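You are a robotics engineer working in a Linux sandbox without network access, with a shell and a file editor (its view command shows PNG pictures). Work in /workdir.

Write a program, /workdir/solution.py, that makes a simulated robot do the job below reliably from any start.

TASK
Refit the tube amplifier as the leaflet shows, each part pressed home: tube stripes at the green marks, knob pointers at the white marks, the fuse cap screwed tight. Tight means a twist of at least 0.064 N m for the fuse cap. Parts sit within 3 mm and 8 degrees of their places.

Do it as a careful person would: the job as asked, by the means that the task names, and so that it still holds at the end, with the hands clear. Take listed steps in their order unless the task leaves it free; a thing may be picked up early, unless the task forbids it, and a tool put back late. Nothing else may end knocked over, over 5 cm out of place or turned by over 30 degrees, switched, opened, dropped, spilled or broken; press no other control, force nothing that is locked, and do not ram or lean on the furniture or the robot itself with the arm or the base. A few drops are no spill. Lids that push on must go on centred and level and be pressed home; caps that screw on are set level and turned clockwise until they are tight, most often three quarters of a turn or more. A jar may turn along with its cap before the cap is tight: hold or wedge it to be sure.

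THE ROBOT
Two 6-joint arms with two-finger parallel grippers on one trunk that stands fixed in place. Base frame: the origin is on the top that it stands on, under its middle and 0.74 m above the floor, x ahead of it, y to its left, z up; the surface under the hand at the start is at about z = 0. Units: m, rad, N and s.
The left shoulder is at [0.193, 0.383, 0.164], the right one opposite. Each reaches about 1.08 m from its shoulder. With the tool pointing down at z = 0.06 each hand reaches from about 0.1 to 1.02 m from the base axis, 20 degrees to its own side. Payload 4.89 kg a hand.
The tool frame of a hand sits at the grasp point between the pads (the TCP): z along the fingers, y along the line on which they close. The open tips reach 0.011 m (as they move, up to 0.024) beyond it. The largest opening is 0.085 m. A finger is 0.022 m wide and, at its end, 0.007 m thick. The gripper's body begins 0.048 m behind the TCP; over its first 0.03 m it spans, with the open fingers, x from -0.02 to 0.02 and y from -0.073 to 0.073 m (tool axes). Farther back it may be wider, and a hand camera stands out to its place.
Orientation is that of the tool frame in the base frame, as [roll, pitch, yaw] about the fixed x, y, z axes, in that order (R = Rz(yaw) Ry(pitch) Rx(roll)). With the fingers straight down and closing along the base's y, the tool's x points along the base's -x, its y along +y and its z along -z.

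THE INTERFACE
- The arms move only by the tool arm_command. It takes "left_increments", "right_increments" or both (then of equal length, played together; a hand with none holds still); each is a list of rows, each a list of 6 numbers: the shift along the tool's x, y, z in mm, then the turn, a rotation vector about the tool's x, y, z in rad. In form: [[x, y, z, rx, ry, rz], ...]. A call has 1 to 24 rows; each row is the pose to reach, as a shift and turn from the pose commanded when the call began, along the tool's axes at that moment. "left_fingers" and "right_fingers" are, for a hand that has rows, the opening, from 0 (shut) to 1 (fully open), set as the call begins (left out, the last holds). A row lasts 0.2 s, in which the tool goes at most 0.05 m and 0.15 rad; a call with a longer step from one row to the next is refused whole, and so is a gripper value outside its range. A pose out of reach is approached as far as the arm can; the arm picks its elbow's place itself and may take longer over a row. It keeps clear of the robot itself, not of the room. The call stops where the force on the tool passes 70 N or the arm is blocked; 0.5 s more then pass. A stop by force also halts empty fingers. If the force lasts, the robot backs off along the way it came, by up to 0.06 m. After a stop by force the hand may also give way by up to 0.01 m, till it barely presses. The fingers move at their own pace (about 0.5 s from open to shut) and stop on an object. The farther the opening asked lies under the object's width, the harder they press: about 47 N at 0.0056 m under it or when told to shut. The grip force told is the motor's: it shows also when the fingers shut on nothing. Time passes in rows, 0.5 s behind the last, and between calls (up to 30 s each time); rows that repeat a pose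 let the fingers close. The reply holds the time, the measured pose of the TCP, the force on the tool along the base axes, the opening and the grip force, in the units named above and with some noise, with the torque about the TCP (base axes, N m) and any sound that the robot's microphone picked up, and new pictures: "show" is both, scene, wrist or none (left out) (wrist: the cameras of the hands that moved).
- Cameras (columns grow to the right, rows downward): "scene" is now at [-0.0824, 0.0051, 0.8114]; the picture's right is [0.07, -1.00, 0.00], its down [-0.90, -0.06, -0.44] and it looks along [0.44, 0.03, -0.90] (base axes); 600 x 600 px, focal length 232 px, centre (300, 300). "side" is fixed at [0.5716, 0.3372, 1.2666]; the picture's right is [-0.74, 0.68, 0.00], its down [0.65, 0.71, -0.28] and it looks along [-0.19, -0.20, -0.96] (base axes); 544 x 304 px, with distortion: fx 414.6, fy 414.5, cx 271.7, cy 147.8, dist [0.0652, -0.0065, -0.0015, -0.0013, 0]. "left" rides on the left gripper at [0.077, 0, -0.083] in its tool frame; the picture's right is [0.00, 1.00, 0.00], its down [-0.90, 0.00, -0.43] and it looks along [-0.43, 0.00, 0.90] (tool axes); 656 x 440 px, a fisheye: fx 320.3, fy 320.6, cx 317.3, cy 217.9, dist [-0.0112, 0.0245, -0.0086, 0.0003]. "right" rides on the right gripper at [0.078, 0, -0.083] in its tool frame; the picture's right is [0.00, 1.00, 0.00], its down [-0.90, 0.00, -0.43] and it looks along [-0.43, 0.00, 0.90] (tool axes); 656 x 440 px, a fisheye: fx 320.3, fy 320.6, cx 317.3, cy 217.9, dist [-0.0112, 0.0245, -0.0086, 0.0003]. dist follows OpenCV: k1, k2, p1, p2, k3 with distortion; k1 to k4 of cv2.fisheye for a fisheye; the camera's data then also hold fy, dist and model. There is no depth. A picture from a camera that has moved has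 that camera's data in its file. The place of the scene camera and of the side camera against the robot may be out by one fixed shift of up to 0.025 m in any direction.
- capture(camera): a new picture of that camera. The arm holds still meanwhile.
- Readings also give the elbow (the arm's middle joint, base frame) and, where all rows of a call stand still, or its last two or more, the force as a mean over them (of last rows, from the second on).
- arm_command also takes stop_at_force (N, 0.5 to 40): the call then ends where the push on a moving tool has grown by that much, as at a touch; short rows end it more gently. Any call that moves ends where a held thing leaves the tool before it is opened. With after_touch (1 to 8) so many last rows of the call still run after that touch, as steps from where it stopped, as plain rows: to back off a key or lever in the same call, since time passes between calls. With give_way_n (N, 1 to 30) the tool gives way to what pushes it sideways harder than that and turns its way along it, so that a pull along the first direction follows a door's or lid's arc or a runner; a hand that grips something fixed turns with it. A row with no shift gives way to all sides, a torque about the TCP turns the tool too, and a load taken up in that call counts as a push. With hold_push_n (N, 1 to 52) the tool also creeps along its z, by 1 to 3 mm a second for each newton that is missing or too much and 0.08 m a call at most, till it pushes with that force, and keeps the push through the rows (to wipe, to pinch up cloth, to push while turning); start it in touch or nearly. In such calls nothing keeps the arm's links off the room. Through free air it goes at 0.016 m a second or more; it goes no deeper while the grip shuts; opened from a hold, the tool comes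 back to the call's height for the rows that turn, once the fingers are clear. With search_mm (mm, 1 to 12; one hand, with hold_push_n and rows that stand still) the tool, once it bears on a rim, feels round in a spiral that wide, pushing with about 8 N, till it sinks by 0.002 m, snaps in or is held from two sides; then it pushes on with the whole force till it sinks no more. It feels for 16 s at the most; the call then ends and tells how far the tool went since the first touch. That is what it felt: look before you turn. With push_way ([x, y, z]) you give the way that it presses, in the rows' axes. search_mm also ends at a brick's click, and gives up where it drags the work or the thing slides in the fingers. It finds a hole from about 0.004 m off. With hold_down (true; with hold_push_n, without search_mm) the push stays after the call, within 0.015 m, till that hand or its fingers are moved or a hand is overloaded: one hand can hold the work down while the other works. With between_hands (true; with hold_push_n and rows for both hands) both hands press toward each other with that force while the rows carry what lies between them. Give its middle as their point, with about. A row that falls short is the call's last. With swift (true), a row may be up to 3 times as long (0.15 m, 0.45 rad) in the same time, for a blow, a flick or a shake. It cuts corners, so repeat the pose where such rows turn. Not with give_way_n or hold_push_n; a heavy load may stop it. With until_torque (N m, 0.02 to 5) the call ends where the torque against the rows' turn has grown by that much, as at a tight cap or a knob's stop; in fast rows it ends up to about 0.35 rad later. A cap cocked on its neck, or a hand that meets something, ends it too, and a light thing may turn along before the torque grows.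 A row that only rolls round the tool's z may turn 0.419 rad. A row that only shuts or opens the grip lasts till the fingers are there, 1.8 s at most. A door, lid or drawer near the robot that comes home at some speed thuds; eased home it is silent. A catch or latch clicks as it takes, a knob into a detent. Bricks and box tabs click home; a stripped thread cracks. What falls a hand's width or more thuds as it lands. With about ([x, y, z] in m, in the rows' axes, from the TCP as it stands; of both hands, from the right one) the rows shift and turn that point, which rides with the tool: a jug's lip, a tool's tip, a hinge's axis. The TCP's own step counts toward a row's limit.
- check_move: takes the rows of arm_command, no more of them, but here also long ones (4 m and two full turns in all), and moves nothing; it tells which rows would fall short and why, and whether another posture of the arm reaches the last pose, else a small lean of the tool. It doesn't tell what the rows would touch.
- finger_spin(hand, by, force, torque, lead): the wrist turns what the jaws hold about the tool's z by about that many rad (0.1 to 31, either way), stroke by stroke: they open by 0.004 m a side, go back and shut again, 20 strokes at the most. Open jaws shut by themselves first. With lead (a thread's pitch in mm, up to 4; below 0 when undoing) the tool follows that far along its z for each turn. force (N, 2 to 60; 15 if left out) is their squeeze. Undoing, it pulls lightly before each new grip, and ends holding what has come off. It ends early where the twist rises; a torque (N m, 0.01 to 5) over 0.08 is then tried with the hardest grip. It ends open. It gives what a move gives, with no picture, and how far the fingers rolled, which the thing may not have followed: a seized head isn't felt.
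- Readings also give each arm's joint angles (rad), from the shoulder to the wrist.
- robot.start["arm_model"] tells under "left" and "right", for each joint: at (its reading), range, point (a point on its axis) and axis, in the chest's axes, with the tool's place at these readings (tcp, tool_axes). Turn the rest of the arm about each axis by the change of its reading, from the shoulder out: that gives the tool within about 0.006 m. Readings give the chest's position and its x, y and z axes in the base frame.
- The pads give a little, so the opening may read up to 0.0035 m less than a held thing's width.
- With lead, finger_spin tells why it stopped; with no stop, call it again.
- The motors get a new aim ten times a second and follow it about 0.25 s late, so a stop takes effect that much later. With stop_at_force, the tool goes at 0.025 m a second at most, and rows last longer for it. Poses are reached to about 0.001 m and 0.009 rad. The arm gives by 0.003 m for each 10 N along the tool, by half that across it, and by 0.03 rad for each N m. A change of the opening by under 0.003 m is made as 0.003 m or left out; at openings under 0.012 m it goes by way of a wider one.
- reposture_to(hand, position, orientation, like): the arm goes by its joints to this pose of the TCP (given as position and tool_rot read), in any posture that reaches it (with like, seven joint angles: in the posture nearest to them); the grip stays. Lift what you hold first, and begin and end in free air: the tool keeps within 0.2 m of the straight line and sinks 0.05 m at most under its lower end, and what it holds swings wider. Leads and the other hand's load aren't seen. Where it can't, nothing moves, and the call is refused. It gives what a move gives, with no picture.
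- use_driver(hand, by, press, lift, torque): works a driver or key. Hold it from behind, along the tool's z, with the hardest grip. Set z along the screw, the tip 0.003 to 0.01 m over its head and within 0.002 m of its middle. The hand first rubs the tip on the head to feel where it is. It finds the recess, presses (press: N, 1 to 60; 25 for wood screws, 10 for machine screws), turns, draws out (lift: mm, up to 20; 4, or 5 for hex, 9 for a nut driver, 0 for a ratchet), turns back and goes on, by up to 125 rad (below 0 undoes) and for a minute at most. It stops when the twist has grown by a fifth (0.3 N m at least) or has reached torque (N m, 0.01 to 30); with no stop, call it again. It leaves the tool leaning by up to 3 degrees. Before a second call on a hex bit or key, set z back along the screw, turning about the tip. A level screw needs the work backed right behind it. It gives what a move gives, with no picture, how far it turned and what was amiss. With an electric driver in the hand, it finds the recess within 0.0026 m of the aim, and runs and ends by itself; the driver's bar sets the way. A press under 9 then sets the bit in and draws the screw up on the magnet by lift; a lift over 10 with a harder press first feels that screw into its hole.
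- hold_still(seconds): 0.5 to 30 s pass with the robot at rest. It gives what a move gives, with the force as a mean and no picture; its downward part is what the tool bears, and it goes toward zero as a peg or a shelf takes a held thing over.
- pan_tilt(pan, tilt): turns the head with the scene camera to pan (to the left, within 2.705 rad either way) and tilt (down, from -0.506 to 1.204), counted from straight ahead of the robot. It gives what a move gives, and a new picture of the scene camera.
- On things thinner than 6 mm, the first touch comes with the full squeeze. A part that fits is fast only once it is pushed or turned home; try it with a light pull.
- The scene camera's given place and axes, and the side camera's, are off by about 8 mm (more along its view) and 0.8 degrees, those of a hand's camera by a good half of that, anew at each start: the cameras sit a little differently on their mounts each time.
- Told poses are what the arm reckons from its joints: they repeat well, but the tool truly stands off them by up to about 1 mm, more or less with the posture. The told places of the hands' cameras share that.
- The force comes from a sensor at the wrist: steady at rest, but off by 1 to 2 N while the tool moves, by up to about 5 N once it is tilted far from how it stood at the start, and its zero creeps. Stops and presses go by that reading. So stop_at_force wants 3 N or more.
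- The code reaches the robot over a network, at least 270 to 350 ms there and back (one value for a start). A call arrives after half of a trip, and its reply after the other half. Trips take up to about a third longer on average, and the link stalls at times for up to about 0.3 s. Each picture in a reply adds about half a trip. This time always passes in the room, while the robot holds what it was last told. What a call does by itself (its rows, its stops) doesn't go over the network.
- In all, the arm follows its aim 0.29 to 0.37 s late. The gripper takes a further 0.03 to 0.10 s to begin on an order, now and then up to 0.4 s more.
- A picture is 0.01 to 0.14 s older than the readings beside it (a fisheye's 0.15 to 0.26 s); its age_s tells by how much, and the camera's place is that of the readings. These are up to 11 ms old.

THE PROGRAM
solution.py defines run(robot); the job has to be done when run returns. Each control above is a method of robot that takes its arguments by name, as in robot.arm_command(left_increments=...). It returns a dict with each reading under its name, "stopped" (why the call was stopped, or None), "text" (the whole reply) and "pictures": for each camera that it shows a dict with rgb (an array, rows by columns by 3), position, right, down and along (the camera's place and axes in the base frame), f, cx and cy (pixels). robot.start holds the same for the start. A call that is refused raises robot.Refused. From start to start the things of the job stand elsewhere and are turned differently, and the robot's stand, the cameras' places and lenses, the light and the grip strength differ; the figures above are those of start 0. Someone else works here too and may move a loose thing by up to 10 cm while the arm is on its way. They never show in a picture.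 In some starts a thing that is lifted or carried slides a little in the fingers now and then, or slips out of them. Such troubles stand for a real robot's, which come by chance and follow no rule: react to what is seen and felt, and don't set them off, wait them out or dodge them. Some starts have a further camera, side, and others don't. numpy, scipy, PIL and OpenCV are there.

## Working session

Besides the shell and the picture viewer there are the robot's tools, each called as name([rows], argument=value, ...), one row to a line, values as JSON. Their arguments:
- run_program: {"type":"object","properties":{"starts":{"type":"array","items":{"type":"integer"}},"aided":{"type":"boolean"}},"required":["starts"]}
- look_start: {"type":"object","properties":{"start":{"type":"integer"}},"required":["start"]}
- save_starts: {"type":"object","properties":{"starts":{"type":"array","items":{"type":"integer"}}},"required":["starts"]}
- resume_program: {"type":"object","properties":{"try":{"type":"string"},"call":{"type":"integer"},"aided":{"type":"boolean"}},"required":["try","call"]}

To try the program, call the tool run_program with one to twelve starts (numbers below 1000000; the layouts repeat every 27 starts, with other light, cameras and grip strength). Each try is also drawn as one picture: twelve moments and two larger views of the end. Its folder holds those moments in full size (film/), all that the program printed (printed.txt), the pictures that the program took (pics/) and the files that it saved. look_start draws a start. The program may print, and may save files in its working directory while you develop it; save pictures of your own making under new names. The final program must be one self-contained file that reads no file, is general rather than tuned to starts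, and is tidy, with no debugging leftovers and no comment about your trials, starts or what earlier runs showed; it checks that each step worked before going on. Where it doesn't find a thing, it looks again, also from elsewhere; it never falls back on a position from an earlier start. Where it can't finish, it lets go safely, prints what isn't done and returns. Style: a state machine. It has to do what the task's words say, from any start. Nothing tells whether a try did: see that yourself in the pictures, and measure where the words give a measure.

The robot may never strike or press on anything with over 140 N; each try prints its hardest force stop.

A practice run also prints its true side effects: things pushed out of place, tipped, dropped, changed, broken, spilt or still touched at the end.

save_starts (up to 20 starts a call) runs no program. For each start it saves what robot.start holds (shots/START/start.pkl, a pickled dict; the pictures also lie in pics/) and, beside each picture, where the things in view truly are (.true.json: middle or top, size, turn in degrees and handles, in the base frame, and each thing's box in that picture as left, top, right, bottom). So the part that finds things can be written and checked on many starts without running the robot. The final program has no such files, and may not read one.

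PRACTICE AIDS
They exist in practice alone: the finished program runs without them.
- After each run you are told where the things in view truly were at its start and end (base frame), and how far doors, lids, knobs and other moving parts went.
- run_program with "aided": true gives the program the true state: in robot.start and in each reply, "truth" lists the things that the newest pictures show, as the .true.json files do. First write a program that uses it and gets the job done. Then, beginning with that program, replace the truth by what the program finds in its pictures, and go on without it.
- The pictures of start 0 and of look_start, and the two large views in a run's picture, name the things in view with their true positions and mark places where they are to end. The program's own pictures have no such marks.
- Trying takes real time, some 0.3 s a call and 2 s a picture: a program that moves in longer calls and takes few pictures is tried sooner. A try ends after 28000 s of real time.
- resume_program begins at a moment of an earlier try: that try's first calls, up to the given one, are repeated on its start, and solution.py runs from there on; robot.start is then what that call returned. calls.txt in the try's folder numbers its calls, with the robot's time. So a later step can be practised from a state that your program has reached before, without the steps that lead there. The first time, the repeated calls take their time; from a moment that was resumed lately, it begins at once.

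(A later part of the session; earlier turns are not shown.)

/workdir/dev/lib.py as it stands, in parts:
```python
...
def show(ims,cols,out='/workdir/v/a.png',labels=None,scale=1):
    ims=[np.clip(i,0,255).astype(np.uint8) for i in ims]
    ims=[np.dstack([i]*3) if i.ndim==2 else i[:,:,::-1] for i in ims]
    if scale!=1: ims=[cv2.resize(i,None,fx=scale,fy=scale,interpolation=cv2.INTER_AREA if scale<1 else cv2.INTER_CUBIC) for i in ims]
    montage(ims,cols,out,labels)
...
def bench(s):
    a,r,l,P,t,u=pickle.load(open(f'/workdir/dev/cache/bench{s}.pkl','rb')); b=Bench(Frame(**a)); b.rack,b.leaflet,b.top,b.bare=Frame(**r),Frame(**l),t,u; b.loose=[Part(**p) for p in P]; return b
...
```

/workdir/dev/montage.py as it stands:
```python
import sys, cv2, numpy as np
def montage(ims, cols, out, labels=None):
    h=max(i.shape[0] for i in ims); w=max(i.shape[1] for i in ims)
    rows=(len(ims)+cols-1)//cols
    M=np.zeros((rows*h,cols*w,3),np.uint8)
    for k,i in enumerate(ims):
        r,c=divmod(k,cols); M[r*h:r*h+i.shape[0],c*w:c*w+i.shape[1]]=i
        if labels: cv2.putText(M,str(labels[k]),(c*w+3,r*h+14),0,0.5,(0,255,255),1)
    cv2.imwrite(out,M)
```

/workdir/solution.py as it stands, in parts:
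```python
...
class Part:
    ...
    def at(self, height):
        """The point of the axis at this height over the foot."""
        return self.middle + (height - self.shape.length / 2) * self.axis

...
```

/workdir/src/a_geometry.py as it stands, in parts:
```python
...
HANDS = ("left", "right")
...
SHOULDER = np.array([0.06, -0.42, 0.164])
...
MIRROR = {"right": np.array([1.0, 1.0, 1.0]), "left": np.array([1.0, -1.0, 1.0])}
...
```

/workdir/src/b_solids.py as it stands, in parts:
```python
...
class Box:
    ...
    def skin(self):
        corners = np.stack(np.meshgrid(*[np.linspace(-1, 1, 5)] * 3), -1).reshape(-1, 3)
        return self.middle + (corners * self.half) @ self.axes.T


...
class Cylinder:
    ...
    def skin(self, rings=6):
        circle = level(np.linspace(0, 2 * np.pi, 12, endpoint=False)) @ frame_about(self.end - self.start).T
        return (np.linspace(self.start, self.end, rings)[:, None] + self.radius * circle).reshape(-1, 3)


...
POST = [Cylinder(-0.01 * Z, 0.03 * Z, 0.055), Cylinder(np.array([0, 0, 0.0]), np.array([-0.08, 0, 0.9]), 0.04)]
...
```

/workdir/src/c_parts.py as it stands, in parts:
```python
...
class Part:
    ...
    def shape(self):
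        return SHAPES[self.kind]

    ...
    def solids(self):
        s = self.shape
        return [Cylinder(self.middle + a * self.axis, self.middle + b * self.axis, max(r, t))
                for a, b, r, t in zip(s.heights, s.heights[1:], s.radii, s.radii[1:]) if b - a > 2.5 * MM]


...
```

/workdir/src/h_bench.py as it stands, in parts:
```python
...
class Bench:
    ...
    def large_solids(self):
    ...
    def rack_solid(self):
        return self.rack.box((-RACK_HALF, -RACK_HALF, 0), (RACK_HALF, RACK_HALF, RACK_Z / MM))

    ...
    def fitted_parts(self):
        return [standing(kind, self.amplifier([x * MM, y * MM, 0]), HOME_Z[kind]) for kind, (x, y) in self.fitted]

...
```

```bash
cd /workdir; cat src/i_room.py src/j_arms.py; cat dev/lib.py
```

```text
# ---------------------------------------------------------------- room to move

REST_POSTURES = [np.array([pan, lift, elbow, lift + elbow - np.pi / 2, np.pi / 2, pan])
                 for pan, lift, elbow in ((-0.9, -0.2, 1.6), (-1.7, -0.1, 1.5), (-2.7, 0.15, 1.3))]
TRAVEL_MARGIN, ARMS_MARGIN, SELF_MARGIN = 0.02, 0.03, 0.005


class Obstacles:
    def __init__(self, solids):
        self.solids = solids
        skins = [solid.skin() for solid in solids]
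        self.low = np.array([skin.min(0) for skin in skins]) - 2 * MM
        self.high = np.array([skin.max(0) for skin in skins]) + 2 * MM

    def distances(self, points, enough):
        """How far each point is from the nearest solid, or enough if it is farther."""
        flat = points.reshape(-1, 3)
        distances = np.full(len(flat), float(enough))
        low, high = self.low - enough, self.high + enough
        for k in np.flatnonzero(((flat.min(0) < high) & (flat.max(0) > low)).all(1)):
            near = ((flat > low[k]) & (flat < high[k])).all(1)
            distances[near] = np.minimum(distances[near], self.solids[k].distance(flat[near]))
        return distances.reshape(points.shape[:-1])

    def room(self, points, enough):
        return self.distances(points, enough).min()


def arm_solids(hand, joints, width=WIDEST, load=None):
    """An arm with its gripper and load, as a few solids."""
    tcps, axes, _ = forward(hand, joints)
    tip, side = finger_reach(width) / MM, width / 2 / MM
    blocks = np.array([[(-11, -side - 16, -16), (11, side + 16, tip)], [(-20, -side - 31, -45), (20, side + 31, tip - 37)],
                       [(-20, -71, -92), (20, 71, -45)], [(-57, -39, -130), (102, 39, -80)]]) * MM
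    boxes = [Box(tcps[0] + axes[0] @ (low + high) / 2, axes[0], (high - low) / 2) for low, high in blocks]
    return link_solids(hand, joints) + boxes + (load.moved(tcps[0], axes[0]).solids() if load else [])


def carried_points(width, load=None, pitch=16):
    """Points of the gripper and its load, in tool axes."""
    return np.vstack([hand_points(round(width / MM), pitch)] + [solid.skin(3) for solid in (load.solids() if load else [])])


def arm_room(hand, joints, points, obstacles, enough):
    """For rows of joint angles, how near the links and these points of the tool come to the obstacles."""
    tcps, axes, links = forward(hand, joints)
    room = obstacles.distances(tcps[:, None] + points @ axes.transpose(0, 2, 1), enough).min(1)
    for (start, end, radius), count in zip(links, (10, 4, 10, 4, 4, 4)):
        room = np.minimum(room, obstacles.distances(np.linspace(start, end, count), enough + radius).min(0) - radius)
    return room


def self_room(hand, joints):
    """For rows of joint angles, how near the wrist and the gripper come to the arm's own upper arm and shoulder."""
    tcps, axes, links = forward(hand, joints)
    balls = [(carried_points(WIDEST, pitch=40) @ axes.transpose(0, 2, 1) + tcps[:, None], 0.0)]
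    balls += [(np.linspace(start, end, 4, axis=1), radius) for start, end, radius in links[3:6]]
    room = np.inf
    for (points, thickness), (start, end, radius) in product(balls, (links[0], links[6], links[7])):
        along, offsets = (end - start)[:, None], points - start[:, None]
        share = np.clip((offsets * along).sum(-1, keepdims=True) / (along ** 2).sum(-1, keepdims=True), 0, 1)
        room = np.minimum(room, np.linalg.norm(offsets - share * along, axis=-1).min(1) - radius - thickness)
    return room


def sweep(waypoints, step=0.04):
    """Rows of joint angles on the straight lines through these."""
    pieces = [np.linspace(a, b, int(np.abs((b - a) * (1, 1, 1, 0.6, 0.6, 0.3)).max() / step) + 2) for a, b in zip(waypoints, waypoints[1:])]
    return np.vstack([pieces[0]] + [piece[1:] for piece in pieces[1:]])


def find_route(hand, start, goal, points, obstacles):
    """Waypoints in joint space that keep the arm clear on its way, or None."""
    def room(joints):
        return np.minimum(arm_room(hand, joints, points, obstacles, TRAVEL_MARGIN), self_room(hand, joints) + TRAVEL_MARGIN - SELF_MARGIN)

    def is_clear(*waypoints):
        joints = sweep(waypoints)
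        allowed = [end_room - 2 * MM + 0.03 * np.abs(joints - end).max(1) for end, end_room in zip((start, goal), ends)]
        return (room(joints) >= np.minimum(np.minimum(*allowed), TRAVEL_MARGIN - MM)).all()

    def raised(joints, z):
        tcps, axes, _ = forward(hand, joints)
        lifted = inverse(hand, at_height(tcps[0], max(z, tcps[0, 2])), axes[0])
        return joints if lifted is None else lifted

    ends = room(np.array([start, goal]))
    for z in (0.0, 0.16, 0.24, 0.32, 0.4):
        if is_clear(start, raised(start, z), raised(goal, z), goal):
            return [start, raised(start, z), raised(goal, z), goal]
    first, last = (next(raised(end, z) for z in (0.32, 0.24, 0.16, 0.0) if not z or is_clear(end, raised(end, z))) for end in (start, goal))
    random = np.random.default_rng(0)
    for spread in np.linspace(0.1, 0.9, 150):
        via = np.clip(first + (last - first) * random.random(6) + spread * random.normal(size=6) * (1, 1, 1, 0.5, 0.5, 1), *JOINT_RANGE.T)
        if room(via)[0] >= TRAVEL_MARGIN - MM and is_clear(first, via) and is_clear(via, last):
            return [start, first, via, last, goal]
    return None


# ---------------------------------------------------------------- driving the arms

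ROW_SHIFT, ROW_TURN, ROWS_PER_CALL = 0.044, 0.13, 22


class Setback(Exception):
    """A step did not work out."""


class OutOfReach(Setback):
    def __init__(self, hand, position, axes):
        super().__init__(f"the {hand} arm fell short of {position.round(3)}")
        self.hand, self.position, self.axes = hand, position, axes


def stations(rows):
    """Shares of a way that is so many rows long.  The last steps are short, so that the arm settles on its aim."""
    left = np.r_[np.linspace(rows, 0.27, max(int(np.ceil(rows - 0.27)), 0) + 1)[1:], 0.09, 0.0]
    return 1 - left[left < rows] / rows if rows > 0 else np.ones(1)


class Arms:
    """The robot's two arms: their state, their loads, their cameras and their moves."""

    def __init__(self, robot):
        self.robot, self.reading = robot, dict(robot.start)
        self.cameras = {hand: Camera() for hand in HANDS}
        self.load = dict.fromkeys(HANDS)
        self.snaps = 0

    def pose(self, hand):
        return np.array(self.reading[f"{hand}_position"], float), Rotation.from_euler("xyz", self.reading[f"{hand}_tool_rot"]).as_matrix()

    def joints(self, hand):
        joints = inverse(hand, *self.pose(hand))
        return np.delete(self.reading[f"{hand}_joint angles"], 2) if joints is None else joints

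    def width(self, hand):
        return self.reading[f"{hand}_grip_width"]

    def twist(self, hand):
        """The torque with which the tool turns its load clockwise, seen from above."""
        return self.reading[f"{hand}_wrist_torque"][2]

    def carried(self, hand):
        """The hand's load in the base frame."""
        return self.load[hand].moved(*self.pose(hand))

    def solids(self, hand):
        return arm_solids(hand, self.joints(hand), self.width(hand), self.load[hand])

    def note(self, reply):
        self.reading.update(reply)
        self.snaps += "heard: snap" in reply["text"]

    def look(self, hand):
        self.note(self.robot.capture(camera=hand))
        robot = POST + link_solids(hand, self.joints(hand)) + link_solids(other(hand), self.joints(other(hand)))
        return View(self.cameras[hand], self.reading["pictures"][hand], self.pose(hand)[0], self.width(hand), robot)

    def play(self, hand, poses, width=None, **options):
        """Take the tool through these poses.  Returns whether the robot stopped on the way."""
        if width is not None:
            options[f"{hand}_fingers"] = float(np.clip(width / WIDEST, 0, 1))
        for first in range(0, len(poses), ROWS_PER_CALL):
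            position, axes = self.pose(hand)
            rows = [np.r_[axes.T @ (p - position) / MM, rotvec(axes.T @ a)].tolist() for p, a in poses[first:first + ROWS_PER_CALL]]
            try:
                self.note(self.robot.arm_command(**{f"{hand}_increments": rows}, **options))
            except self.robot.Refused as refusal:
                raise Setback(f"the {hand} arm refused a move: {refusal}") from None
            if self.load[hand] and self.width(hand) < 0.6 * grip_width(self.load[hand]):
                kind, self.load[hand] = self.load[hand].kind, None
                raise Setback(f"the {kind} slipped out of the {hand} hand")
            if "out of reach" in self.reading["text"] and np.linalg.norm(self.pose(hand)[0] - poses[first + len(rows) - 1][0]) > 3 * MM:
                raise OutOfReach(hand, *poses[-1])
            if self.reading["stopped"]:
                return True
        return False

    def line(self, hand, position, axes=None, pace=1.0, **options):
        """Move the tool in a straight line.  Returns whether the robot stopped on the way."""
        start, start_axes = self.pose(hand)
        swing = np.zeros(3) if axes is None else rotvec(axes @ start_axes.T)
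        shares = stations(max(np.linalg.norm(position - start) / ROW_SHIFT, np.linalg.norm(swing) / ROW_TURN) / pace)
        return self.play(hand, [(start + share * (position - start), turn(swing, share) @ start_axes) for share in shares], **options)

    def shift(self, hand, offset, **options):
        return self.line(hand, self.pose(hand)[0] + offset, **options)

    def follow(self, hand, waypoints, width=None):
        """Move the arm along straight lines in joint space."""
        joints = sweep(waypoints, 0.005)
        tcps, axes, _ = forward(hand, joints)
        turns = Rotation.from_matrix(axes[1:] @ axes[:-1].transpose(0, 2, 1)).magnitude()
        rows = np.r_[0, np.cumsum(np.maximum(np.linalg.norm(np.diff(tcps, axis=0), axis=1) / ROW_SHIFT, turns / ROW_TURN))]
        passed = np.stack([np.interp(stations(rows[-1]) * rows[-1], rows, angles) for angles in joints.T], -1)
        if self.play(hand, list(zip(*forward(hand, passed)[:2])), width):
            raise Setback(f"the {hand} arm was stopped on its way: {self.reading['stopped']}")

    def set_fingers(self, hand, width):
        self.play(hand, [self.pose(hand)] * 3, width)

    def grip(self, hand, part):
        """Shut the fingers on a part that lies between them, and check that they hold it."""
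        self.set_fingers(hand, 0.0)
        position, axes = self.pose(hand)
        load = part.relative(position, axes)
        load = replace(load, middle=load.middle * (1, 0, 1), axis=unit(load.axis * (1, 0, 1)))
        if not -3.5 * MM < self.width(hand) - grip_width(load) < 4 * MM:
            self.set_fingers(hand, max(self.width(hand), grip_width(load)) + 8 * MM)
            raise Setback(f"the {hand} hand did not get hold of the {part.kind}")
        self.load[hand] = load

    def let_go(self, hand, spare=8 * MM):
        self.load[hand] = None
        self.set_fingers(hand, self.width(hand) + spare)
import glob,pickle,json,os,sys,time
sys.path.insert(0,'/workdir/dev')
from montage import montage
for _f in sorted(glob.glob('/workdir/src/*.py')): exec(compile(open(_f).read(),_f,'exec'))
def truth(s):
    T={}
    for f in glob.glob(f'/workdir/shots/{s%27}/pics/*.true.json'):
        for t in json.load(open(f))['things']: T[(t['name'],tuple(t['centre']))]=t
    return list(T.values())
def show(ims,cols,out='/workdir/v/a.png',labels=None,scale=1):
    ims=[np.clip(i,0,255).astype(np.uint8) for i in ims]
    ims=[np.dstack([i]*3) if i.ndim==2 else i[:,:,::-1] for i in ims]
    if scale!=1: ims=[cv2.resize(i,None,fx=scale,fy=scale,interpolation=cv2.INTER_AREA if scale<1 else cv2.INTER_CUBIC) for i in ims]
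    montage(ims,cols,out,labels)
def mkview(cam,hand,pic,rd):
    J={h:np.delete(rd[h+'_joint angles'],2) for h in HANDS}
    v=View(cam,pic,rd[hand+'_position'],rd.get(hand+'_grip_width',0.085),POST+link_solids('left',J['left'])+link_solids('right',J['right'])); v.hand=hand; v.rd=rd; return v
def scan(s):
    """calibrated survey views of layout s -> views, amp frame"""
    if 1<=s<=4: raw=[(x[0],x[4],{x[0]+'_position':x[1],'left_joint angles':x[5],'right_joint angles':x[6]}) for x in pickle.load(open(f'/workdir/runs/007_start{s}/scan.pkl','rb'))]
    else: raw=[(x[1],x[2],x[3]) for x in pickle.load(open(f'/workdir/runs/01{2 if s<16 else 4}_start{s}/shots.pkl','rb'))]
    C=pickle.load(open(f'/workdir/dev/cache/cal{s}.pkl','rb')); cams={h:Camera(C[h][0]) for h in HANDS}
    V=[mkview(cams[h],h,pic,rd) for h,pic,rd in raw]
    for h in HANDS: cams[h].table_tint=table_tint([v for v in V if v.hand==h])
    return V,Frame(C['right'][1],C['right'][2]),cams
def shots(run,s):
    S=pickle.load(open(glob.glob(f'/workdir/runs/{run}*/shots.pkl')[0],'rb')); out=[]; cams=scan(s)[2]
    for t,h,pic,rd,m in S:
        cams[h].mount=m; v=mkview(cams[h],h,pic,rd); v.tag=t; out.append(v)
    return out
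def crop(v,p,r=90,im=None):
    u=v.pixel(np.array(p,float)).astype(int); im=np.pad(v.rgb if im is None else im,((300,300),(300,300),(0,0))); return im[u[1]+300-r:u[1]+300+r,u[0]+300-r:u[0]+300+r]
def overlay(v,part,r=90,k=2,gain=1.3):
    u0=v.pixel(part.middle).astype(int); im=cv2.resize(np.clip(crop(v,part.middle,r)*gain,0,255).astype(np.uint8),None,fx=k,fy=k,interpolation=cv2.INTER_CUBIC)
    A=frame_about(part.axis,v.place-part.middle); P=edges(part.shape,(v.place-part.middle)@A)[0]@A.T+part.middle
    for u,ok in zip(v.pixel(P),v.shows(P)):
        q=np.round((u-u0+r+0.5)*k-0.5).astype(int)
        if 0<=q.min() and q.max()<2*r*k: im[q[1]:q[1]+2,q[0]:q[0]+2]=(0,255,0) if ok else (255,0,255)
    return im
NAME={'brown based tube':'brown tube','black based tube':'black tube','red based tube':'red tube','blue capacitor':'capacitor','shield can':'shield can','pointer knob':'knob','cartridge fuse':'fuse'}
np.set_printoptions(suppress=True,linewidth=170)
def bench(s):
    a,r,l,P,t,u=pickle.load(open(f'/workdir/dev/cache/bench{s}.pkl','rb')); b=Bench(Frame(**a)); b.rack,b.leaflet,b.top,b.bare=Frame(**r),Frame(**l),t,u; b.loose=[Part(**p) for p in P]; return b
def nearest(V,p):
    return min([v for v in V if v.shows(np.array([p],float))[0]],key=lambda v:np.linalg.norm(v.place-p))
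```

View /workdir/start0/pics/000_scene.png

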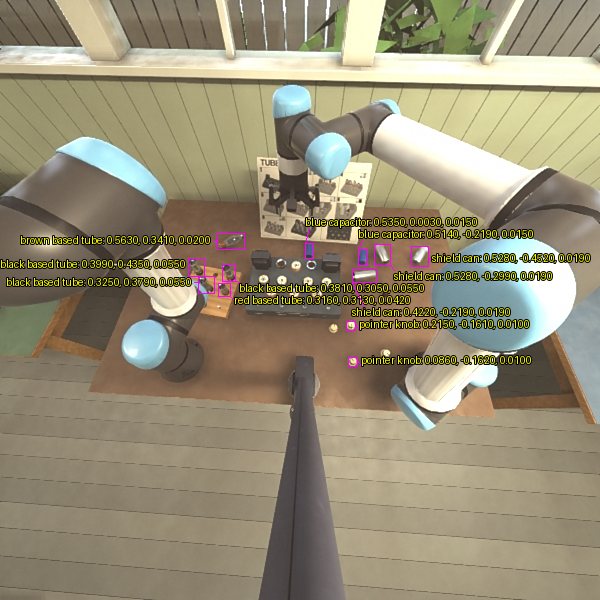

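```bash
cd /workdir; ls dev dev/cache runs bak; cat dev/mk.sh; cat dev/exp_base.py; cat dev/t9.py; cat dev/t18.py
```

```text
bak:
src_0

dev:
amp_views.py
ampfit.pkl
base0.py
cache
cam0.py
e1.py
e2.py
e3.py
e4.py
e4x.py
e5.py
e6.py
exp_base.py
fit_amp.py
jm0.py
kin0.py
lib.py
mk.sh
mont.py
montage.py
sh.py
t1.py
t10.py
t11.py
t12.py
t13.py
t14.py
t15.py
t16.py
t17.py
t18.py
t2.py
t3.py
t4.py
t5.py
t6.py
t7.py
t8.py
t9.py

dev/cache:
bench0.pkl
bench1.pkl
bench10.pkl
bench11.pkl
bench12.pkl
bench13.pkl
bench14.pkl
bench15.pkl
bench16.pkl
bench17.pkl
bench18.pkl
bench19.pkl
bench2.pkl
bench20.pkl
bench21.pkl
bench22.pkl
bench23.pkl
bench24.pkl
bench25.pkl
bench26.pkl
bench3.pkl
bench4.pkl
bench5.pkl
bench6.pkl
bench7.pkl
bench8.pkl
bench9.pkl
cal0.pkl
cal1.pkl
cal10.pkl
cal11.pkl
cal12.pkl
cal13.pkl
cal14.pkl
cal15.pkl
cal16.pkl
cal17.pkl
cal18.pkl
cal19.pkl
cal2.pkl
cal20.pkl
cal21.pkl
cal22.pkl
cal23.pkl
cal24.pkl
cal25.pkl
cal26.pkl
cal3.pkl
cal4.pkl
cal5.pkl
cal6.pkl
cal7.pkl
cal8.pkl
cal9.pkl
t13.pkl

runs:
003_start3
004_start0
005_start0
006_start0
007_start1
007_start2
007_start3
007_start4
008_start0
009_start0
010_start0
011_start0
012_start0
012_start10
012_start11
012_start12
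012_start13
012_start14
012_start15
012_start5
012_start6
012_start7
012_start8
012_start9
013_start12
014_start16
014_start17
014_start18
014_start19
014_start20
014_start21
014_start22
014_start23
014_start24
014_start25
014_start26
#!/bin/bash
# experiment build: sources + exp base + given file
cd /workdir; cat src/[a-e]_*.py dev/exp_base.py $1 > solution.py

import pickle
VIEWS=[((0.36,-0.01,0.26),0,0.2),((0.36,0.10,0.29),90,0.15),((0.45,-0.03,0.33),170,0.1),((0.35,-0.15,0.30),90,0.15),((0.26,-0.14,0.30),0,0.15)]
class B:
    def __init__(s,robot):
        s.r=robot; s.last=robot.start; s.mount={h:np.zeros(6) for h in HANDS}; s.amp={}; s.shots=[]
    def pose(s,h):
        return np.array(s.last[h+'_position']), Rotation.from_euler('xyz',s.last[h+'_tool_rot']).as_matrix()
    def play(s,h,poses,fingers=None,**kw):
        while poses:
            p0,R0=s.pose(h)
            rows=[list(R0.T@(a-p0)*1000)+list(rotvec(R0.T@Bm)) for a,Bm in poses[:24]]; poses=poses[24:]
            a={h+'_increments':rows}
            if fingers is not None: a[h+'_fingers']=float(np.clip(fingers/0.085,0,1))
            s.last=s.r.arm_command(**a,**({} if poses else kw))
            if s.last['stopped']: break
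        return s.last
    def line(s,h,p,R=None,step=0.045,settle=1,**kw):
        p0,R0=s.pose(h); p=np.array(p,float); R=R0 if R is None else R; w=rotvec(R0.T@R)
        n=int(max(1,np.ceil(np.linalg.norm(p-p0)/step),np.ceil(np.linalg.norm(w)/0.135)))
        return s.play(h,[(p0+(p-p0)*k/n,R0@Rotation.from_rotvec(w*k/n).as_matrix()) for k in range(1,n+1)]+[(p,R)]*settle,**kw)
    def go(s,h,p,R,**kw):
        p=np.array(p,float); q1=inverse(h,p,R)
        if q1 is None: print('no ik',h,p); return
        q0=np.delete(s.last[h+'_joint angles'],2); n=2
        while True:
            P,RR,_=forward(h,np.linspace(q0,q1,n+1))
            if np.linalg.norm(np.diff(P,axis=0),axis=1).max()<0.045 and (Rotation.from_matrix(RR[:-1]).inv()*Rotation.from_matrix(RR[1:])).magnitude().max()<0.135: break
            n+=1
        s.play(h,list(zip(P[1:-1],RR[1:-1]))+[(p,R)]*3,**kw)
        e=np.linalg.norm(s.pose(h)[0]-p)
        if e>0.003: print('short',h,p,e,s.last['text'][:300])
        return s.last
    def grip(s,h,w,n=2,**kw): return s.play(h,[s.pose(h)]*n,fingers=w,**kw)
    def look(s,h,tag=''):
        s.play(h,[s.pose(h)],show='wrist'); pic=s.last['pictures'][h]
        s.shots.append((tag,h,pic,{k:v for k,v in s.last.items() if k not in('pictures',)},s.mount[h].copy()))
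        return View(h,pic,s.last[h+'_position'],s.mount[h])
    def say(s,h,tag=''):
        l=s.last; ex=[x for x in l['text'].split('\n') if not x.startswith(('clock','left_','right_','chest','head','left joints','right joints'))]
        print(tag,np.round(np.array(l[h+'_position'])*1000,1),'F',l[h+'_ft_force'],'T',l[h+'_wrist_torque'],'w',l[h+'_grip_width'],l[h+'_grasp_force'],'yaw',round(np.degrees(wrap(l[h+'_tool_rot'][2]-np.pi)),1),[x[:200].replace('the force on the tool changed by as much as was asked; the commanded pose now lies on the row',"touch")[:(40 if 'was asked' in x else 300)] for x in ex] if ex else '')
    def park(s,h): s.go(h,np.array([0.35,-0.55,0.40])*MIRROR[h],DOWN)
    def setup(s):
        for h in HANDS: s.line(h,at_height(s.pose(h)[0],0.38),DOWN)
        s.park('left')
        for h in ('right','left'):
            V=[]
            for p,yaw,tilt in VIEWS:
                s.go(h,np.array(p)*MIRROR[h],facing(np.radians(yaw)*MIRROR[h][1],tilt),show='wrist')
                V.append(View(h,s.last['pictures'][h],s.last[h+'_position'],np.zeros(6)))
            s.mount[h],s.amp[h],n,rms=calibrate(V,find_amplifier(V[0])); print(h,s.amp[h],n,rms,list(np.round(s.mount[h],5)))
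            s.park(h)
    def true(s,name,near):
        T=[t for t in s.last.get('truth',s.r.start['truth']) if name in t['name']]
        return min(T,key=lambda t:gap(t['centre'],near))
    def save(s): pickle.dump(s.shots,open('shots.pkl','wb'))
from lib import *
from multiprocessing import Pool
def one(s):
    V,amp,_=scan(s); t=time.process_time(); b=Bench(amp); b.survey(V); T=truth(s); out=[]
    for o in T:
        k=NAME[o['name']]; c=np.array(o['centre']); m=min([p for p in b.loose if p.kind==k],key=lambda p:gap(p.middle,c),default=None)
        e=np.linalg.norm(m.middle-c)*1000 if m else 999
        if e>3: out.append((k,o['centre'],round(float(e),1),m and round(m.score,2)))
    pickle.dump((b.amplifier.__dict__,b.rack.__dict__,b.leaflet.__dict__,[p.__dict__ for p in b.loose],b.top,b.bare),open(f'cache/bench{s}.pkl','wb'))
    M={k:b.missing(k) for k in SEATS if b.missing(k)}
    if M or out: print(s,round(time.process_time()-t,1),M,out,flush=True)
if __name__=='__main__':
    Pool(2).map(one,[int(a) for a in sys.argv[1:]] or range(27),1)
from lib import *
for p,hd in [((0.259,0.388,0.112),0),((0.259,0.388,0.15),0),((0.259,0.388,0.072),0),((0.25,0.322,0.049),-90),((0.25,0.322,0.09),-90),((0.25,0.322,0.049),90),((0.316,0.313,0.072),-43)]:
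    q=inverse('left',np.array(p),facing(np.radians(hd))); print(p,hd,q if q is None else (np.round(q,2),self_room('left',q)))
for q in REST_POSTURES: P,R,_=forward('right',q); print(q,P,R[0][:,2],self_room('right',q))
print(len(carried_points(0.085)),len(hand_points(45,7)),len(carried_points(0.085,pitch=40)))
s=np.sqrt(.5)
for h in HANDS:
    g=other(h); sg=MIRROR[g][1]; a=np.array([0,-sg*s,s]); zP=np.array([0,-sg*s,-s]); H=np.array([0.31,0,0.31])
    print(h,np.round(inverse(h,H-0.05*a,np.c_[-a,np.cross(zP,-a),zP]),2))
    for r in range(-180,180,45):
        q=inverse(g,H,frame_about(-a,zP)@turn(Z,np.radians(r))); print('  ',r,None if q is None else np.round(q,2))
```

```bash
cd /workdir; cat dev/e3.py; cat dev/e4.py | head -80; tail -30 runs/009_start0/calls.txt | cut -c1-250
```

```text
def take_lying(b,h,c,top,off,w,zc,flip=False):
    # c centre, top heading of the top end, grip 'off' along top from centre; top at tool -x unless flip
    R=facing(top+(np.pi if flip else 0)); p=np.array([c[0],c[1],0])+off*level(top)
    b.go(h,p+[0,0,0.2],R,fingers=w+0.016); b.line(h,p+[0,0,0.06]); b.look(h,'above'); b.line(h,p+[0,0,max(0.027,zc+0.008)],step=0.01); b.grip(h,0.0,4); b.say(h,'gripped'); b.look(h,'lying')
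    dz=b.pose(h)[0][2]-zc
    b.line(h,p+[0,0,0.3]); b.say(h,'lifted'); return dz
def handover(b,h,dz,ahead,w,flip=False,roll=np.pi/2):
    # ahead: the taker's TCP along the axis from the picker's TCP
    g=other(h); sg=MIRROR[g][1]  # +1 if the picker is left
    H=np.array([0.33,0,0.27]); s=np.sqrt(0.5)
    zP=np.array([0,-sg*s,-s]); a=np.array([0,-sg*s,s]); xP=a if flip else -a
    RP=np.c_[xP,np.cross(zP,xP),zP]
    b.go(h,H-dz*zP,RP); 
    zT=-a; RT=np.c_[zP,np.cross(zT,zP),zT]@turn(Z,roll*sg)
    b.go(g,H+(ahead+0.06)*a,RT,fingers=w+0.016); b.look(g,'before take'); b.line(g,H+ahead*a,RT,step=0.015); b.look(g,'around'); b.look(h,'giver')
    b.grip(g,0.0,4); b.say(g,'taker'); b.say(h,'giver'); b.grip(h,0.06,3); b.say(g,'taker alone'); b.line(h,H-(dz+0.06)*zP); b.look(h,'giver back'); b.look(g,'taken')
    b.park(h); return g
def trial(b,h,s,R,z0,z1,offs,force=30):
    for dx,dy in offs:
        p=s+[dx*MM,dy*MM,0]; b.line(h,at_height(p,z0),R,settle=2)
        b.line(h,at_height(p,z1),R,step=0.002,stop_at_force=5); b.say(h,f'try {dx} {dy}')
        b.look(h,'touch')
        if (dx,dy)!=offs[-1]: b.line(h,at_height(b.pose(h)[0],z0))
    t=b.last['clock']; b.play(h,[b.pose(h)]*2,hold_push_n=force,search_mm=4); b.say(h,'search'); print('took',b.last['clock']-t); b.look(h,'in')

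def steps(b,h,s,R,z0,n,fmax=40,dz=0.001):
    b.line(h,at_height(s,z0),R,settle=2); b.line(h,at_height(s,z0),R,settle=1)
    for k in range(n):
        b.last=b.r.arm_command(**{h+'_increments':[[0,0,dz*1000,0,0,0]]*2}); b.say(h,'  step')
        if b.last[h+'_ft_force'][2]>fmax: break
def chk(b,h,p,R):
    p0,R0=b.pose(h); r=b.r.check_move(**{h+'_increments':[list(R0.T@(np.array(p)-p0)*1000)+list(rotvec(R0.T@R))]}); print('CHK',{k:v for k,v in r.items() if k not in('truth','pictures')})
def run(robot):
    b=B(robot); b.setup()
    h='left'; b.go(h,(0.259,0.388,0.2),facing(0)); chk(b,h,(0.259,0.388,0.072),facing(0)); chk(b,h,(0.259,0.388,0.15),facing(0)); b.line(h,(0.259,0.388,0.105)); b.say(h,'low'); b.line(h,(0.259,0.388,0.25)); b.park(h)
    dz=take_lying(b,'right',(0.514,-0.219),np.radians(-11),-0.010,0.029,0.0145)
    h=handover(b,'right',dz,0.040+0.001,0.029); amp=b.amp[h]
    s=amp([0.074,0.058,0]); R=facing(-np.pi/2); b.go(h,s+[0,0,0.25],R); b.look(h,'held')
    steps(b,h,s,R,0.131,24); b.look(h,'in'); b.grip(h,0.045,3); b.line(h,s+[0,0,0.3]); b.look(h,'after')
    # red tube from the rack
    h='left'; amp=b.amp[h]; R=facing(np.radians(-43)); c=np.array([0.316,0.313,0])
    b.go(h,c+[0,0,0.2],R,fingers=0.045); b.line(h,c+[0,0,0.072],step=0.02); b.grip(h,0.0,4); b.say(h,'red gripped'); b.line(h,c+[0,0,0.26]); b.look(h,'held')
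    s=amp([-0.05,-0.082,0]); R=facing(amp.angle); b.go(h,s+[0,0,0.26],R)
    trial(b,h,s,R,0.145,0.12,[(0,-6),(0,2.5)]); b.grip(h,0.045,3); b.line(h,s+[0,0,0.3]); b.look(h,'after')
    # fuse
    R=facing(np.pi/2); c=np.array([0.25,0.322,0])
    b.go(h,c+[0,0,0.25],R,fingers=0.022); b.line(h,c+[0,0,0.09]); b.look(h,'fuse above'); b.line(h,c+[0,0,0.049],step=0.02); b.grip(h,0.0,4); b.say(h,'fuse gripped'); b.line(h,c+[0,0,0.26]); b.look(h,'held')
    s=amp([-0.05,-0.145,0]); R=facing(np.pi/2); b.go(h,s+[0,0,0.26],R)
    for dx,dy in [(0,4),(0,1.5),(0,0)]:
        p=s+[dx*MM,dy*MM,0]; b.line(h,at_height(p,0.127),R,settle=2); b.line(h,at_height(p,0.095),R,step=0.002,stop_at_force=5); b.say(h,f'try {dx} {dy}'); b.look(h,'touch')
        if dy: b.line(h,at_height(b.pose(h)[0],0.127))
    b.grip(h,0.022,3); b.say(h,'released'); b.line(h,s+[0,0,0.125]); b.look(h,'after'); b.grip(h,0.0,3); b.line(h,at_height(s,0.085),R,step=0.002,stop_at_force=5); b.say(h,'fuse top'); steps(b,h,s,R,b.pose(h)[0][2],8,20)
    b.line(h,s+[0,0,0.3]); b.park(h)
    # fuse cap
    h='right'; amp=b.amp[h]; b.go(h,(0.38,-0.29,0.12),facing(0)); v=b.look(h,'cap'); red=v.rgb[...,0]-1.5*v.rgb[...,1]; m=red>0.6*red.max(); uv=np.argwhere(m).mean(0)[::-1]
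    b.go(h,(0.34,-0.25,0.12),facing(1.57)); v2=b.look(h,'cap'); red=v2.rgb[...,0]-1.5*v2.rgb[...,1]; m=(red>0.6*red.max()); uv2=np.argwhere(m).mean(0)[::-1]
    A=np.zeros((3,3));y=np.zeros(3)
    for c,u in ((v,uv),(v2,uv2)):
        d=c.ray(u);M=np.eye(3)-np.outer(d,d);A+=M;y+=M@c.place
    c=np.linalg.solve(A,y); print('cap top',c); R=facing(np.pi/2)
    b.go(h,at_height(c,0.1),R,fingers=0.036); b.line(h,at_height(c,0.03),step=0.02,settle=2); b.grip(h,0.0,4); b.say(h,'cap gripped'); b.line(h,at_height(c,0.26)); b.look(h,'held')
    s=amp([-0.05,-0.145,0]); R=facing(np.pi/2); b.go(h,s+[0,0,0.26],R); b.line(h,at_height(s,0.125),R,settle=2); b.line(h,at_height(s,0.125),R); b.line(h,at_height(s,0.09),R,step=0.002,stop_at_force=5); b.say(h,'cap touch'); b.look(h,'touch')
    for k in range(8):
        b.last=robot.arm_command(right_increments=[[0,0,0,0,0,0.13*j] for j in range(1,9)],hold_push_n=5,until_torque=0.15); b.say(h,'turned')
        if 'torque' in (b.last['stopped'] or ''): break
        b.grip(h,0.03,3); b.line(h,at_height(s,b.pose(h)[0][2]),R); b.grip(h,0.0,4); b.say(h,'  regrip')
    b.last=robot.hold_still(seconds=1); b.say(h,'still'); b.grip(h,0.03,3); b.line(h,s+[0,0,0.13]); b.look(h,'after'); b.line(h,s+[0,0,0.3]); b.park(h)
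    # brown tube
    dz=take_lying(b,'left',(0.563,0.341),np.radians(-44),-0.033,0.034,0.018)
    h=handover(b,'left',dz,0.033+0.059-0.003,0.034); amp=b.amp[h]
    b.go(h,(0.45,-0.35,0.3),facing(0)); b.look(h,'held'); b.grip(h,0.06,4); b.say(h,'dropped'); b.look(h,'after')
    # is the amplifier fixed?
    s=amp([-0.06,-0.19,0.062]); b.go(h,s+[0,0,0.1],facing(0),fingers=0); b.line(h,s); b.line(h,s+[0,0.035,0],step=0.002,stop_at_force=40); b.say(h,'push'); b.line(h,s); b.line(h,s+[0,0,0.2]); b.go(h,(0.36,-0.01,0.26),facing(0,0.2)); v=b.look(h,'amp'); print([None if (u:=find_socket(v,q,0,0.02)) is None else np.round((v.on_level(u,q[2])-q)*1000,1) for q in amp(SOCKETS)])
    b.save()
def take_lying(b,h,c,top,off,w,zc,flip=False):
    # c centre, top heading of the top end, grip 'off' along top from centre; top at tool -x unless flip
    R=facing(top+(np.pi if flip else 0)); p=np.array([c[0],c[1],0])+off*level(top)
    b.go(h,p+[0,0,0.2],R,fingers=w+0.016); b.line(h,p+[0,0,0.06]); b.look(h,'above'); b.line(h,p+[0,0,max(0.027,zc+0.008)],step=0.01); b.grip(h,0.0,4); b.say(h,'gripped'); b.look(h,'lying')
    dz=b.pose(h)[0][2]-zc
    b.line(h,p+[0,0,0.3]); b.say(h,'lifted'); return dz
def handover(b,h,dz,ahead,w,flip=False,roll=np.pi/2):
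    # ahead: the taker's TCP along the axis from the picker's TCP
    g=other(h); sg=MIRROR[g][1]  # +1 if the picker is left
    H=np.array([0.33,0,0.27]); s=np.sqrt(0.5)
    zP=np.array([0,-sg*s,-s]); a=np.array([0,-sg*s,s]); xP=a if flip else -a
    RP=np.c_[xP,np.cross(zP,xP),zP]
    b.go(h,H-dz*zP,RP); 
    zT=-a; RT=np.c_[zP,np.cross(zT,zP),zT]@turn(Z,roll*sg)
    b.go(g,H+(ahead+0.06)*a,RT,fingers=w+0.016); b.look(g,'before take'); b.line(g,H+ahead*a,RT,step=0.015); b.look(g,'around'); b.look(h,'giver')
    b.grip(g,0.0,4); b.say(g,'taker'); b.say(h,'giver'); b.grip(h,0.06,3); b.say(g,'taker alone'); b.line(h,H-(dz+0.06)*zP); b.look(h,'giver back'); b.look(g,'taken')
    b.park(h); return g
def trial(b,h,s,R,z0,z1,offs,force=30):
    for dx,dy in offs:
        p=s+[dx*MM,dy*MM,0]; b.line(h,at_height(p,z0),R,settle=2)
        b.line(h,at_height(p,z1),R,step=0.002,stop_at_force=5); b.say(h,f'try {dx} {dy}')
        b.look(h,'touch')
        if (dx,dy)!=offs[-1]: b.line(h,at_height(b.pose(h)[0],z0))
    t=b.last['clock']; b.play(h,[b.pose(h)]*2,hold_push_n=force,search_mm=4); b.say(h,'search'); print('took',b.last['clock']-t); b.look(h,'in')

def steps(b,h,s,R,z0,n,fmax=40,dz=0.001):
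    b.line(h,at_height(s,z0),R,settle=2); b.line(h,at_height(s,z0),R,settle=1)
    for k in range(n):
        b.last=b.r.arm_command(**{h+'_increments':[[0,0,dz*1000,0,0,0]]*2}); b.say(h,'  step')
        if b.last[h+'_ft_force'][2]>fmax: break
def chk(b,h,p,R):
    p0,R0=b.pose(h); r=b.r.check_move(**{h+'_increments':[list(R0.T@(np.array(p)-p0)*1000)+list(rotvec(R0.T@R))]}); print('CHK',{k:v for k,v in r.items() if k not in('truth','pictures')})

def goq(b,h,q):
    P,R,_=forward(h,np.array(q,float)); b.go(h,P[0],R[0])
def rel(b,h,d,n=2,**kw):
    R=b.pose(h)[1]; b.last=b.r.arm_command(**{h+'_increments':[list(R.T@np.array(d,float))+[0,0,0]]*n},**kw)
def run(robot):
    b=B(robot); b.setup()
    h='right'; amp=b.amp[h]; b.go(h,(0.35,0.0,0.2),facing(0)); p0=b.pose(h)[0]
    for ax in (0,1,2):
        out=[]
        for d in [0.3]*5+[-0.3]*10+[0.3]*5:
            rel(b,h,np.eye(3)[ax]*d,1); out.append(round((b.pose(h)[0]-p0)[ax]*1000,1))
        b.last=robot.hold_still(seconds=2); print('axis',ax,[float(o) for o in out],np.round((b.pose(h)[0]-p0)*1000,1))
    b.park(h)
    goq(b,'left',[-2.2,-0.2,1.7,1.5,1.571,-2.2])
    c=np.array([0.25,0.322,0]); 
    for hd in (0,0.8,1.57,2.3):
        b.go(h,c+[0.1,-0.1,0.3],facing(hd)); chk(b,h,c+[0,0,0.049],facing(hd))
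    R=facing(np.pi/2); b.go(h,c+[0,0,0.25],R,fingers=0.022); b.line(h,c+[0,0,0.12]); b.look(h,'fuse above'); b.line(h,c+[0,0,0.049],step=0.02,settle=2); b.look(h,'around'); b.grip(h,0.0,4); b.say(h,'fuse gripped'); b.look(h,'gripped'); b.line(h,c+[0,0,0.09],step=0.01); b.line(h,c+[0,0,0.26]); b.look(h,'held'); b.say(h,'lifted')
    s=amp([-0.05,-0.145,0]); R=facing(np.pi/2); b.go(h,s+[0,0,0.26],R)
    for dx,dy in [(0,4),(0,1.5),(0,0)]:
        p=s+[dx*MM,dy*MM,0]; b.line(h,at_height(p,0.13),R,settle=2); b.line(h,at_height(p,0.095),R,step=0.002,stop_at_force=5); b.say(h,f'try {dx} {dy}'); b.look(h,'touch')
        if dy: b.line(h,at_height(b.pose(h)[0],0.13))
    b.grip(h,0.022,3); b.say(h,'released'); b.look(h,'released'); b.line(h,s+[0,0,0.125]); b.look(h,'after'); b.grip(h,0.0,3); b.line(h,at_height(s,0.085),R,step=0.002,stop_at_force=5); b.say(h,'fuse top'); steps(b,h,s,R,b.pose(h)[0][2],8,15)
    b.line(h,s+[0,0,0.15]); b.look(h,'after push'); b.line(h,s+[0,0,0.3])
    c=np.array([0.3497,-0.298,0]); R=facing(np.pi/2)
    b.go(h,at_height(c,0.1),R,fingers=0.036); b.line(h,at_height(c,0.035),step=0.02,settle=2); b.grip(h,0.0,4); b.say(h,'cap gripped'); b.line(h,at_height(c,0.26)); b.look(h,'held')
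    R=facing(np.pi/2); b.go(h,s+[0,0,0.26],R); b.line(h,at_height(s,0.13),R,settle=2); b.line(h,at_height(s,0.13),R); b.line(h,at_height(s,0.09),R,step=0.002,stop_at_force=5); b.say(h,'cap touch'); b.look(h,'touch')
    b.last=robot.arm_command(right_increments=[[0]*6]*3,hold_push_n=5); b.say(h,'pushed')
    for k in range(10):
        for j in range(2):
            b.last=robot.arm_command(right_increments=[[0,0,0,0,0,0.13*j] for j in range(1,7)],hold_push_n=4,until_torque=0.12); b.say(h,'turned')
            if b.last['stopped']: break
        if b.last['stopped']: break
        b.grip(h,0.03,3); b.line(h,b.pose(h)[0],R); b.grip(h,0.0,4); b.say(h,'  regrip')
        if b.last[h+'_grip_width']<0.015: break
    b.last=robot.hold_still(seconds=1); b.say(h,'still')
    for k in range(4):
        b.last=robot.arm_command(right_increments=[[0,0,0,0,0,0.01]]*3); b.say(h,'  more')
    b.grip(h,0.03,3); b.say(h,'open'); b.line(h,s+[0,0,0.14]); b.look(h,'after'); b.line(h,s+[0,0,0.3]); b.park(h); b.park('left')
    dz=take_lying(b,'left',(0.563,0.341),np.radians(-44),-0.033,0.034,0.018)
    h=handover(b,'left',dz,0.033+0.059-0.003,0.034); amp=b.amp[h]
    b.go(h,(0.35,-0.1,0.3),facing(0)); b.look(h,'held')
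    s=amp([0.068,0,0]); b.go(h,s+[0,0,0.27],facing(0)); b.look(h,'hover'); b.line(h,s+[0,0,0.2],settle=2); b.line(h,s+[0,0,0.16],step=0.002,stop_at_force=5); b.say(h,'brown touch'); b.look(h,'touch'); b.line(h,s+[0,0,0.27]); b.go(h,(0.35,-0.1,0.3),facing(0))
    b.save()
132 370.1 s arm_command
133 372.2 s arm_command
134 378.0 s arm_command
135 383.9 s arm_command
136 385.2 s arm_command
137 387.0 s arm_command
138 388.2 s arm_command
139 390.6 s arm_command
140 392.6 s arm_command
141 394.9 s arm_command
142 396.1 s arm_command
143 402.1 s arm_command
144 403.5 s arm_command
145 405.7 s arm_command
146 407.9 s arm_command
147 409.1 s arm_command
148 410.6 s arm_command
149 412.2 s arm_command
150 414.6 s arm_command
151 415.8 s arm_command
152 417.3 s arm_command
153 418.9 s arm_command
154 421.1 s arm_command
155 422.3 s arm_command
156 428.1 s arm_command
157 429.2 s arm_command
158 431.2 s arm_command
159 432.6 s arm_command
160 433.8 s arm_command
161 435.9 s arm_command
```

```bash
cd /workdir/dev; export OMP_NUM_THREADS=1 OPENBLAS_NUM_THREADS=1; cat > t19.py <<'EOF'
from lib import *
COL={'brown tube':(150,80,30),'black tube':(0,0,0),'red tube':(230,0,0),'capacitor':(0,60,255),'shield can':(150,150,160),'fuse':(255,0,255),'fuse cap':(120,0,120),'knob':(220,190,0)}
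def plan_view(b,k=330):
    im=np.full((int(0.85*k),int(1.4*k),3),255,np.uint8); px=lambda p:np.round(np.stack([(0.7-p[...,1])*k,(0.75-p[...,0])*k],-1)).astype(np.int32)
    for s in b.large_solids()+[b.rack_solid()]+POST[:1]: cv2.polylines(im,[cv2.convexHull(px(s.skin()))],True,(90,160,90),1)
    for h in HANDS: cv2.circle(im,tuple(px(SHOULDER*MIRROR[h]).tolist()),int(0.07*k),(90,160,90),1)
    for p in b.loose+b.fitted_parts():
        for s in p.solids() or [Cylinder(p.at(0),p.at(0.02),0.01)]: cv2.fillConvexPoly(im,cv2.convexHull(px(s.skin())),COL[p.kind])
        if p.axis[2]<0.9: cv2.circle(im,tuple(px(p.at(p.shape.length)).tolist()),2,(0,255,0),-1)
    return im
if __name__=='__main__':
    show([plan_view(bench(s)) for s in range(27)],4,labels=[str(s) for s in range(27)])
EOF
python t19.py
```

```text
(no output)
```

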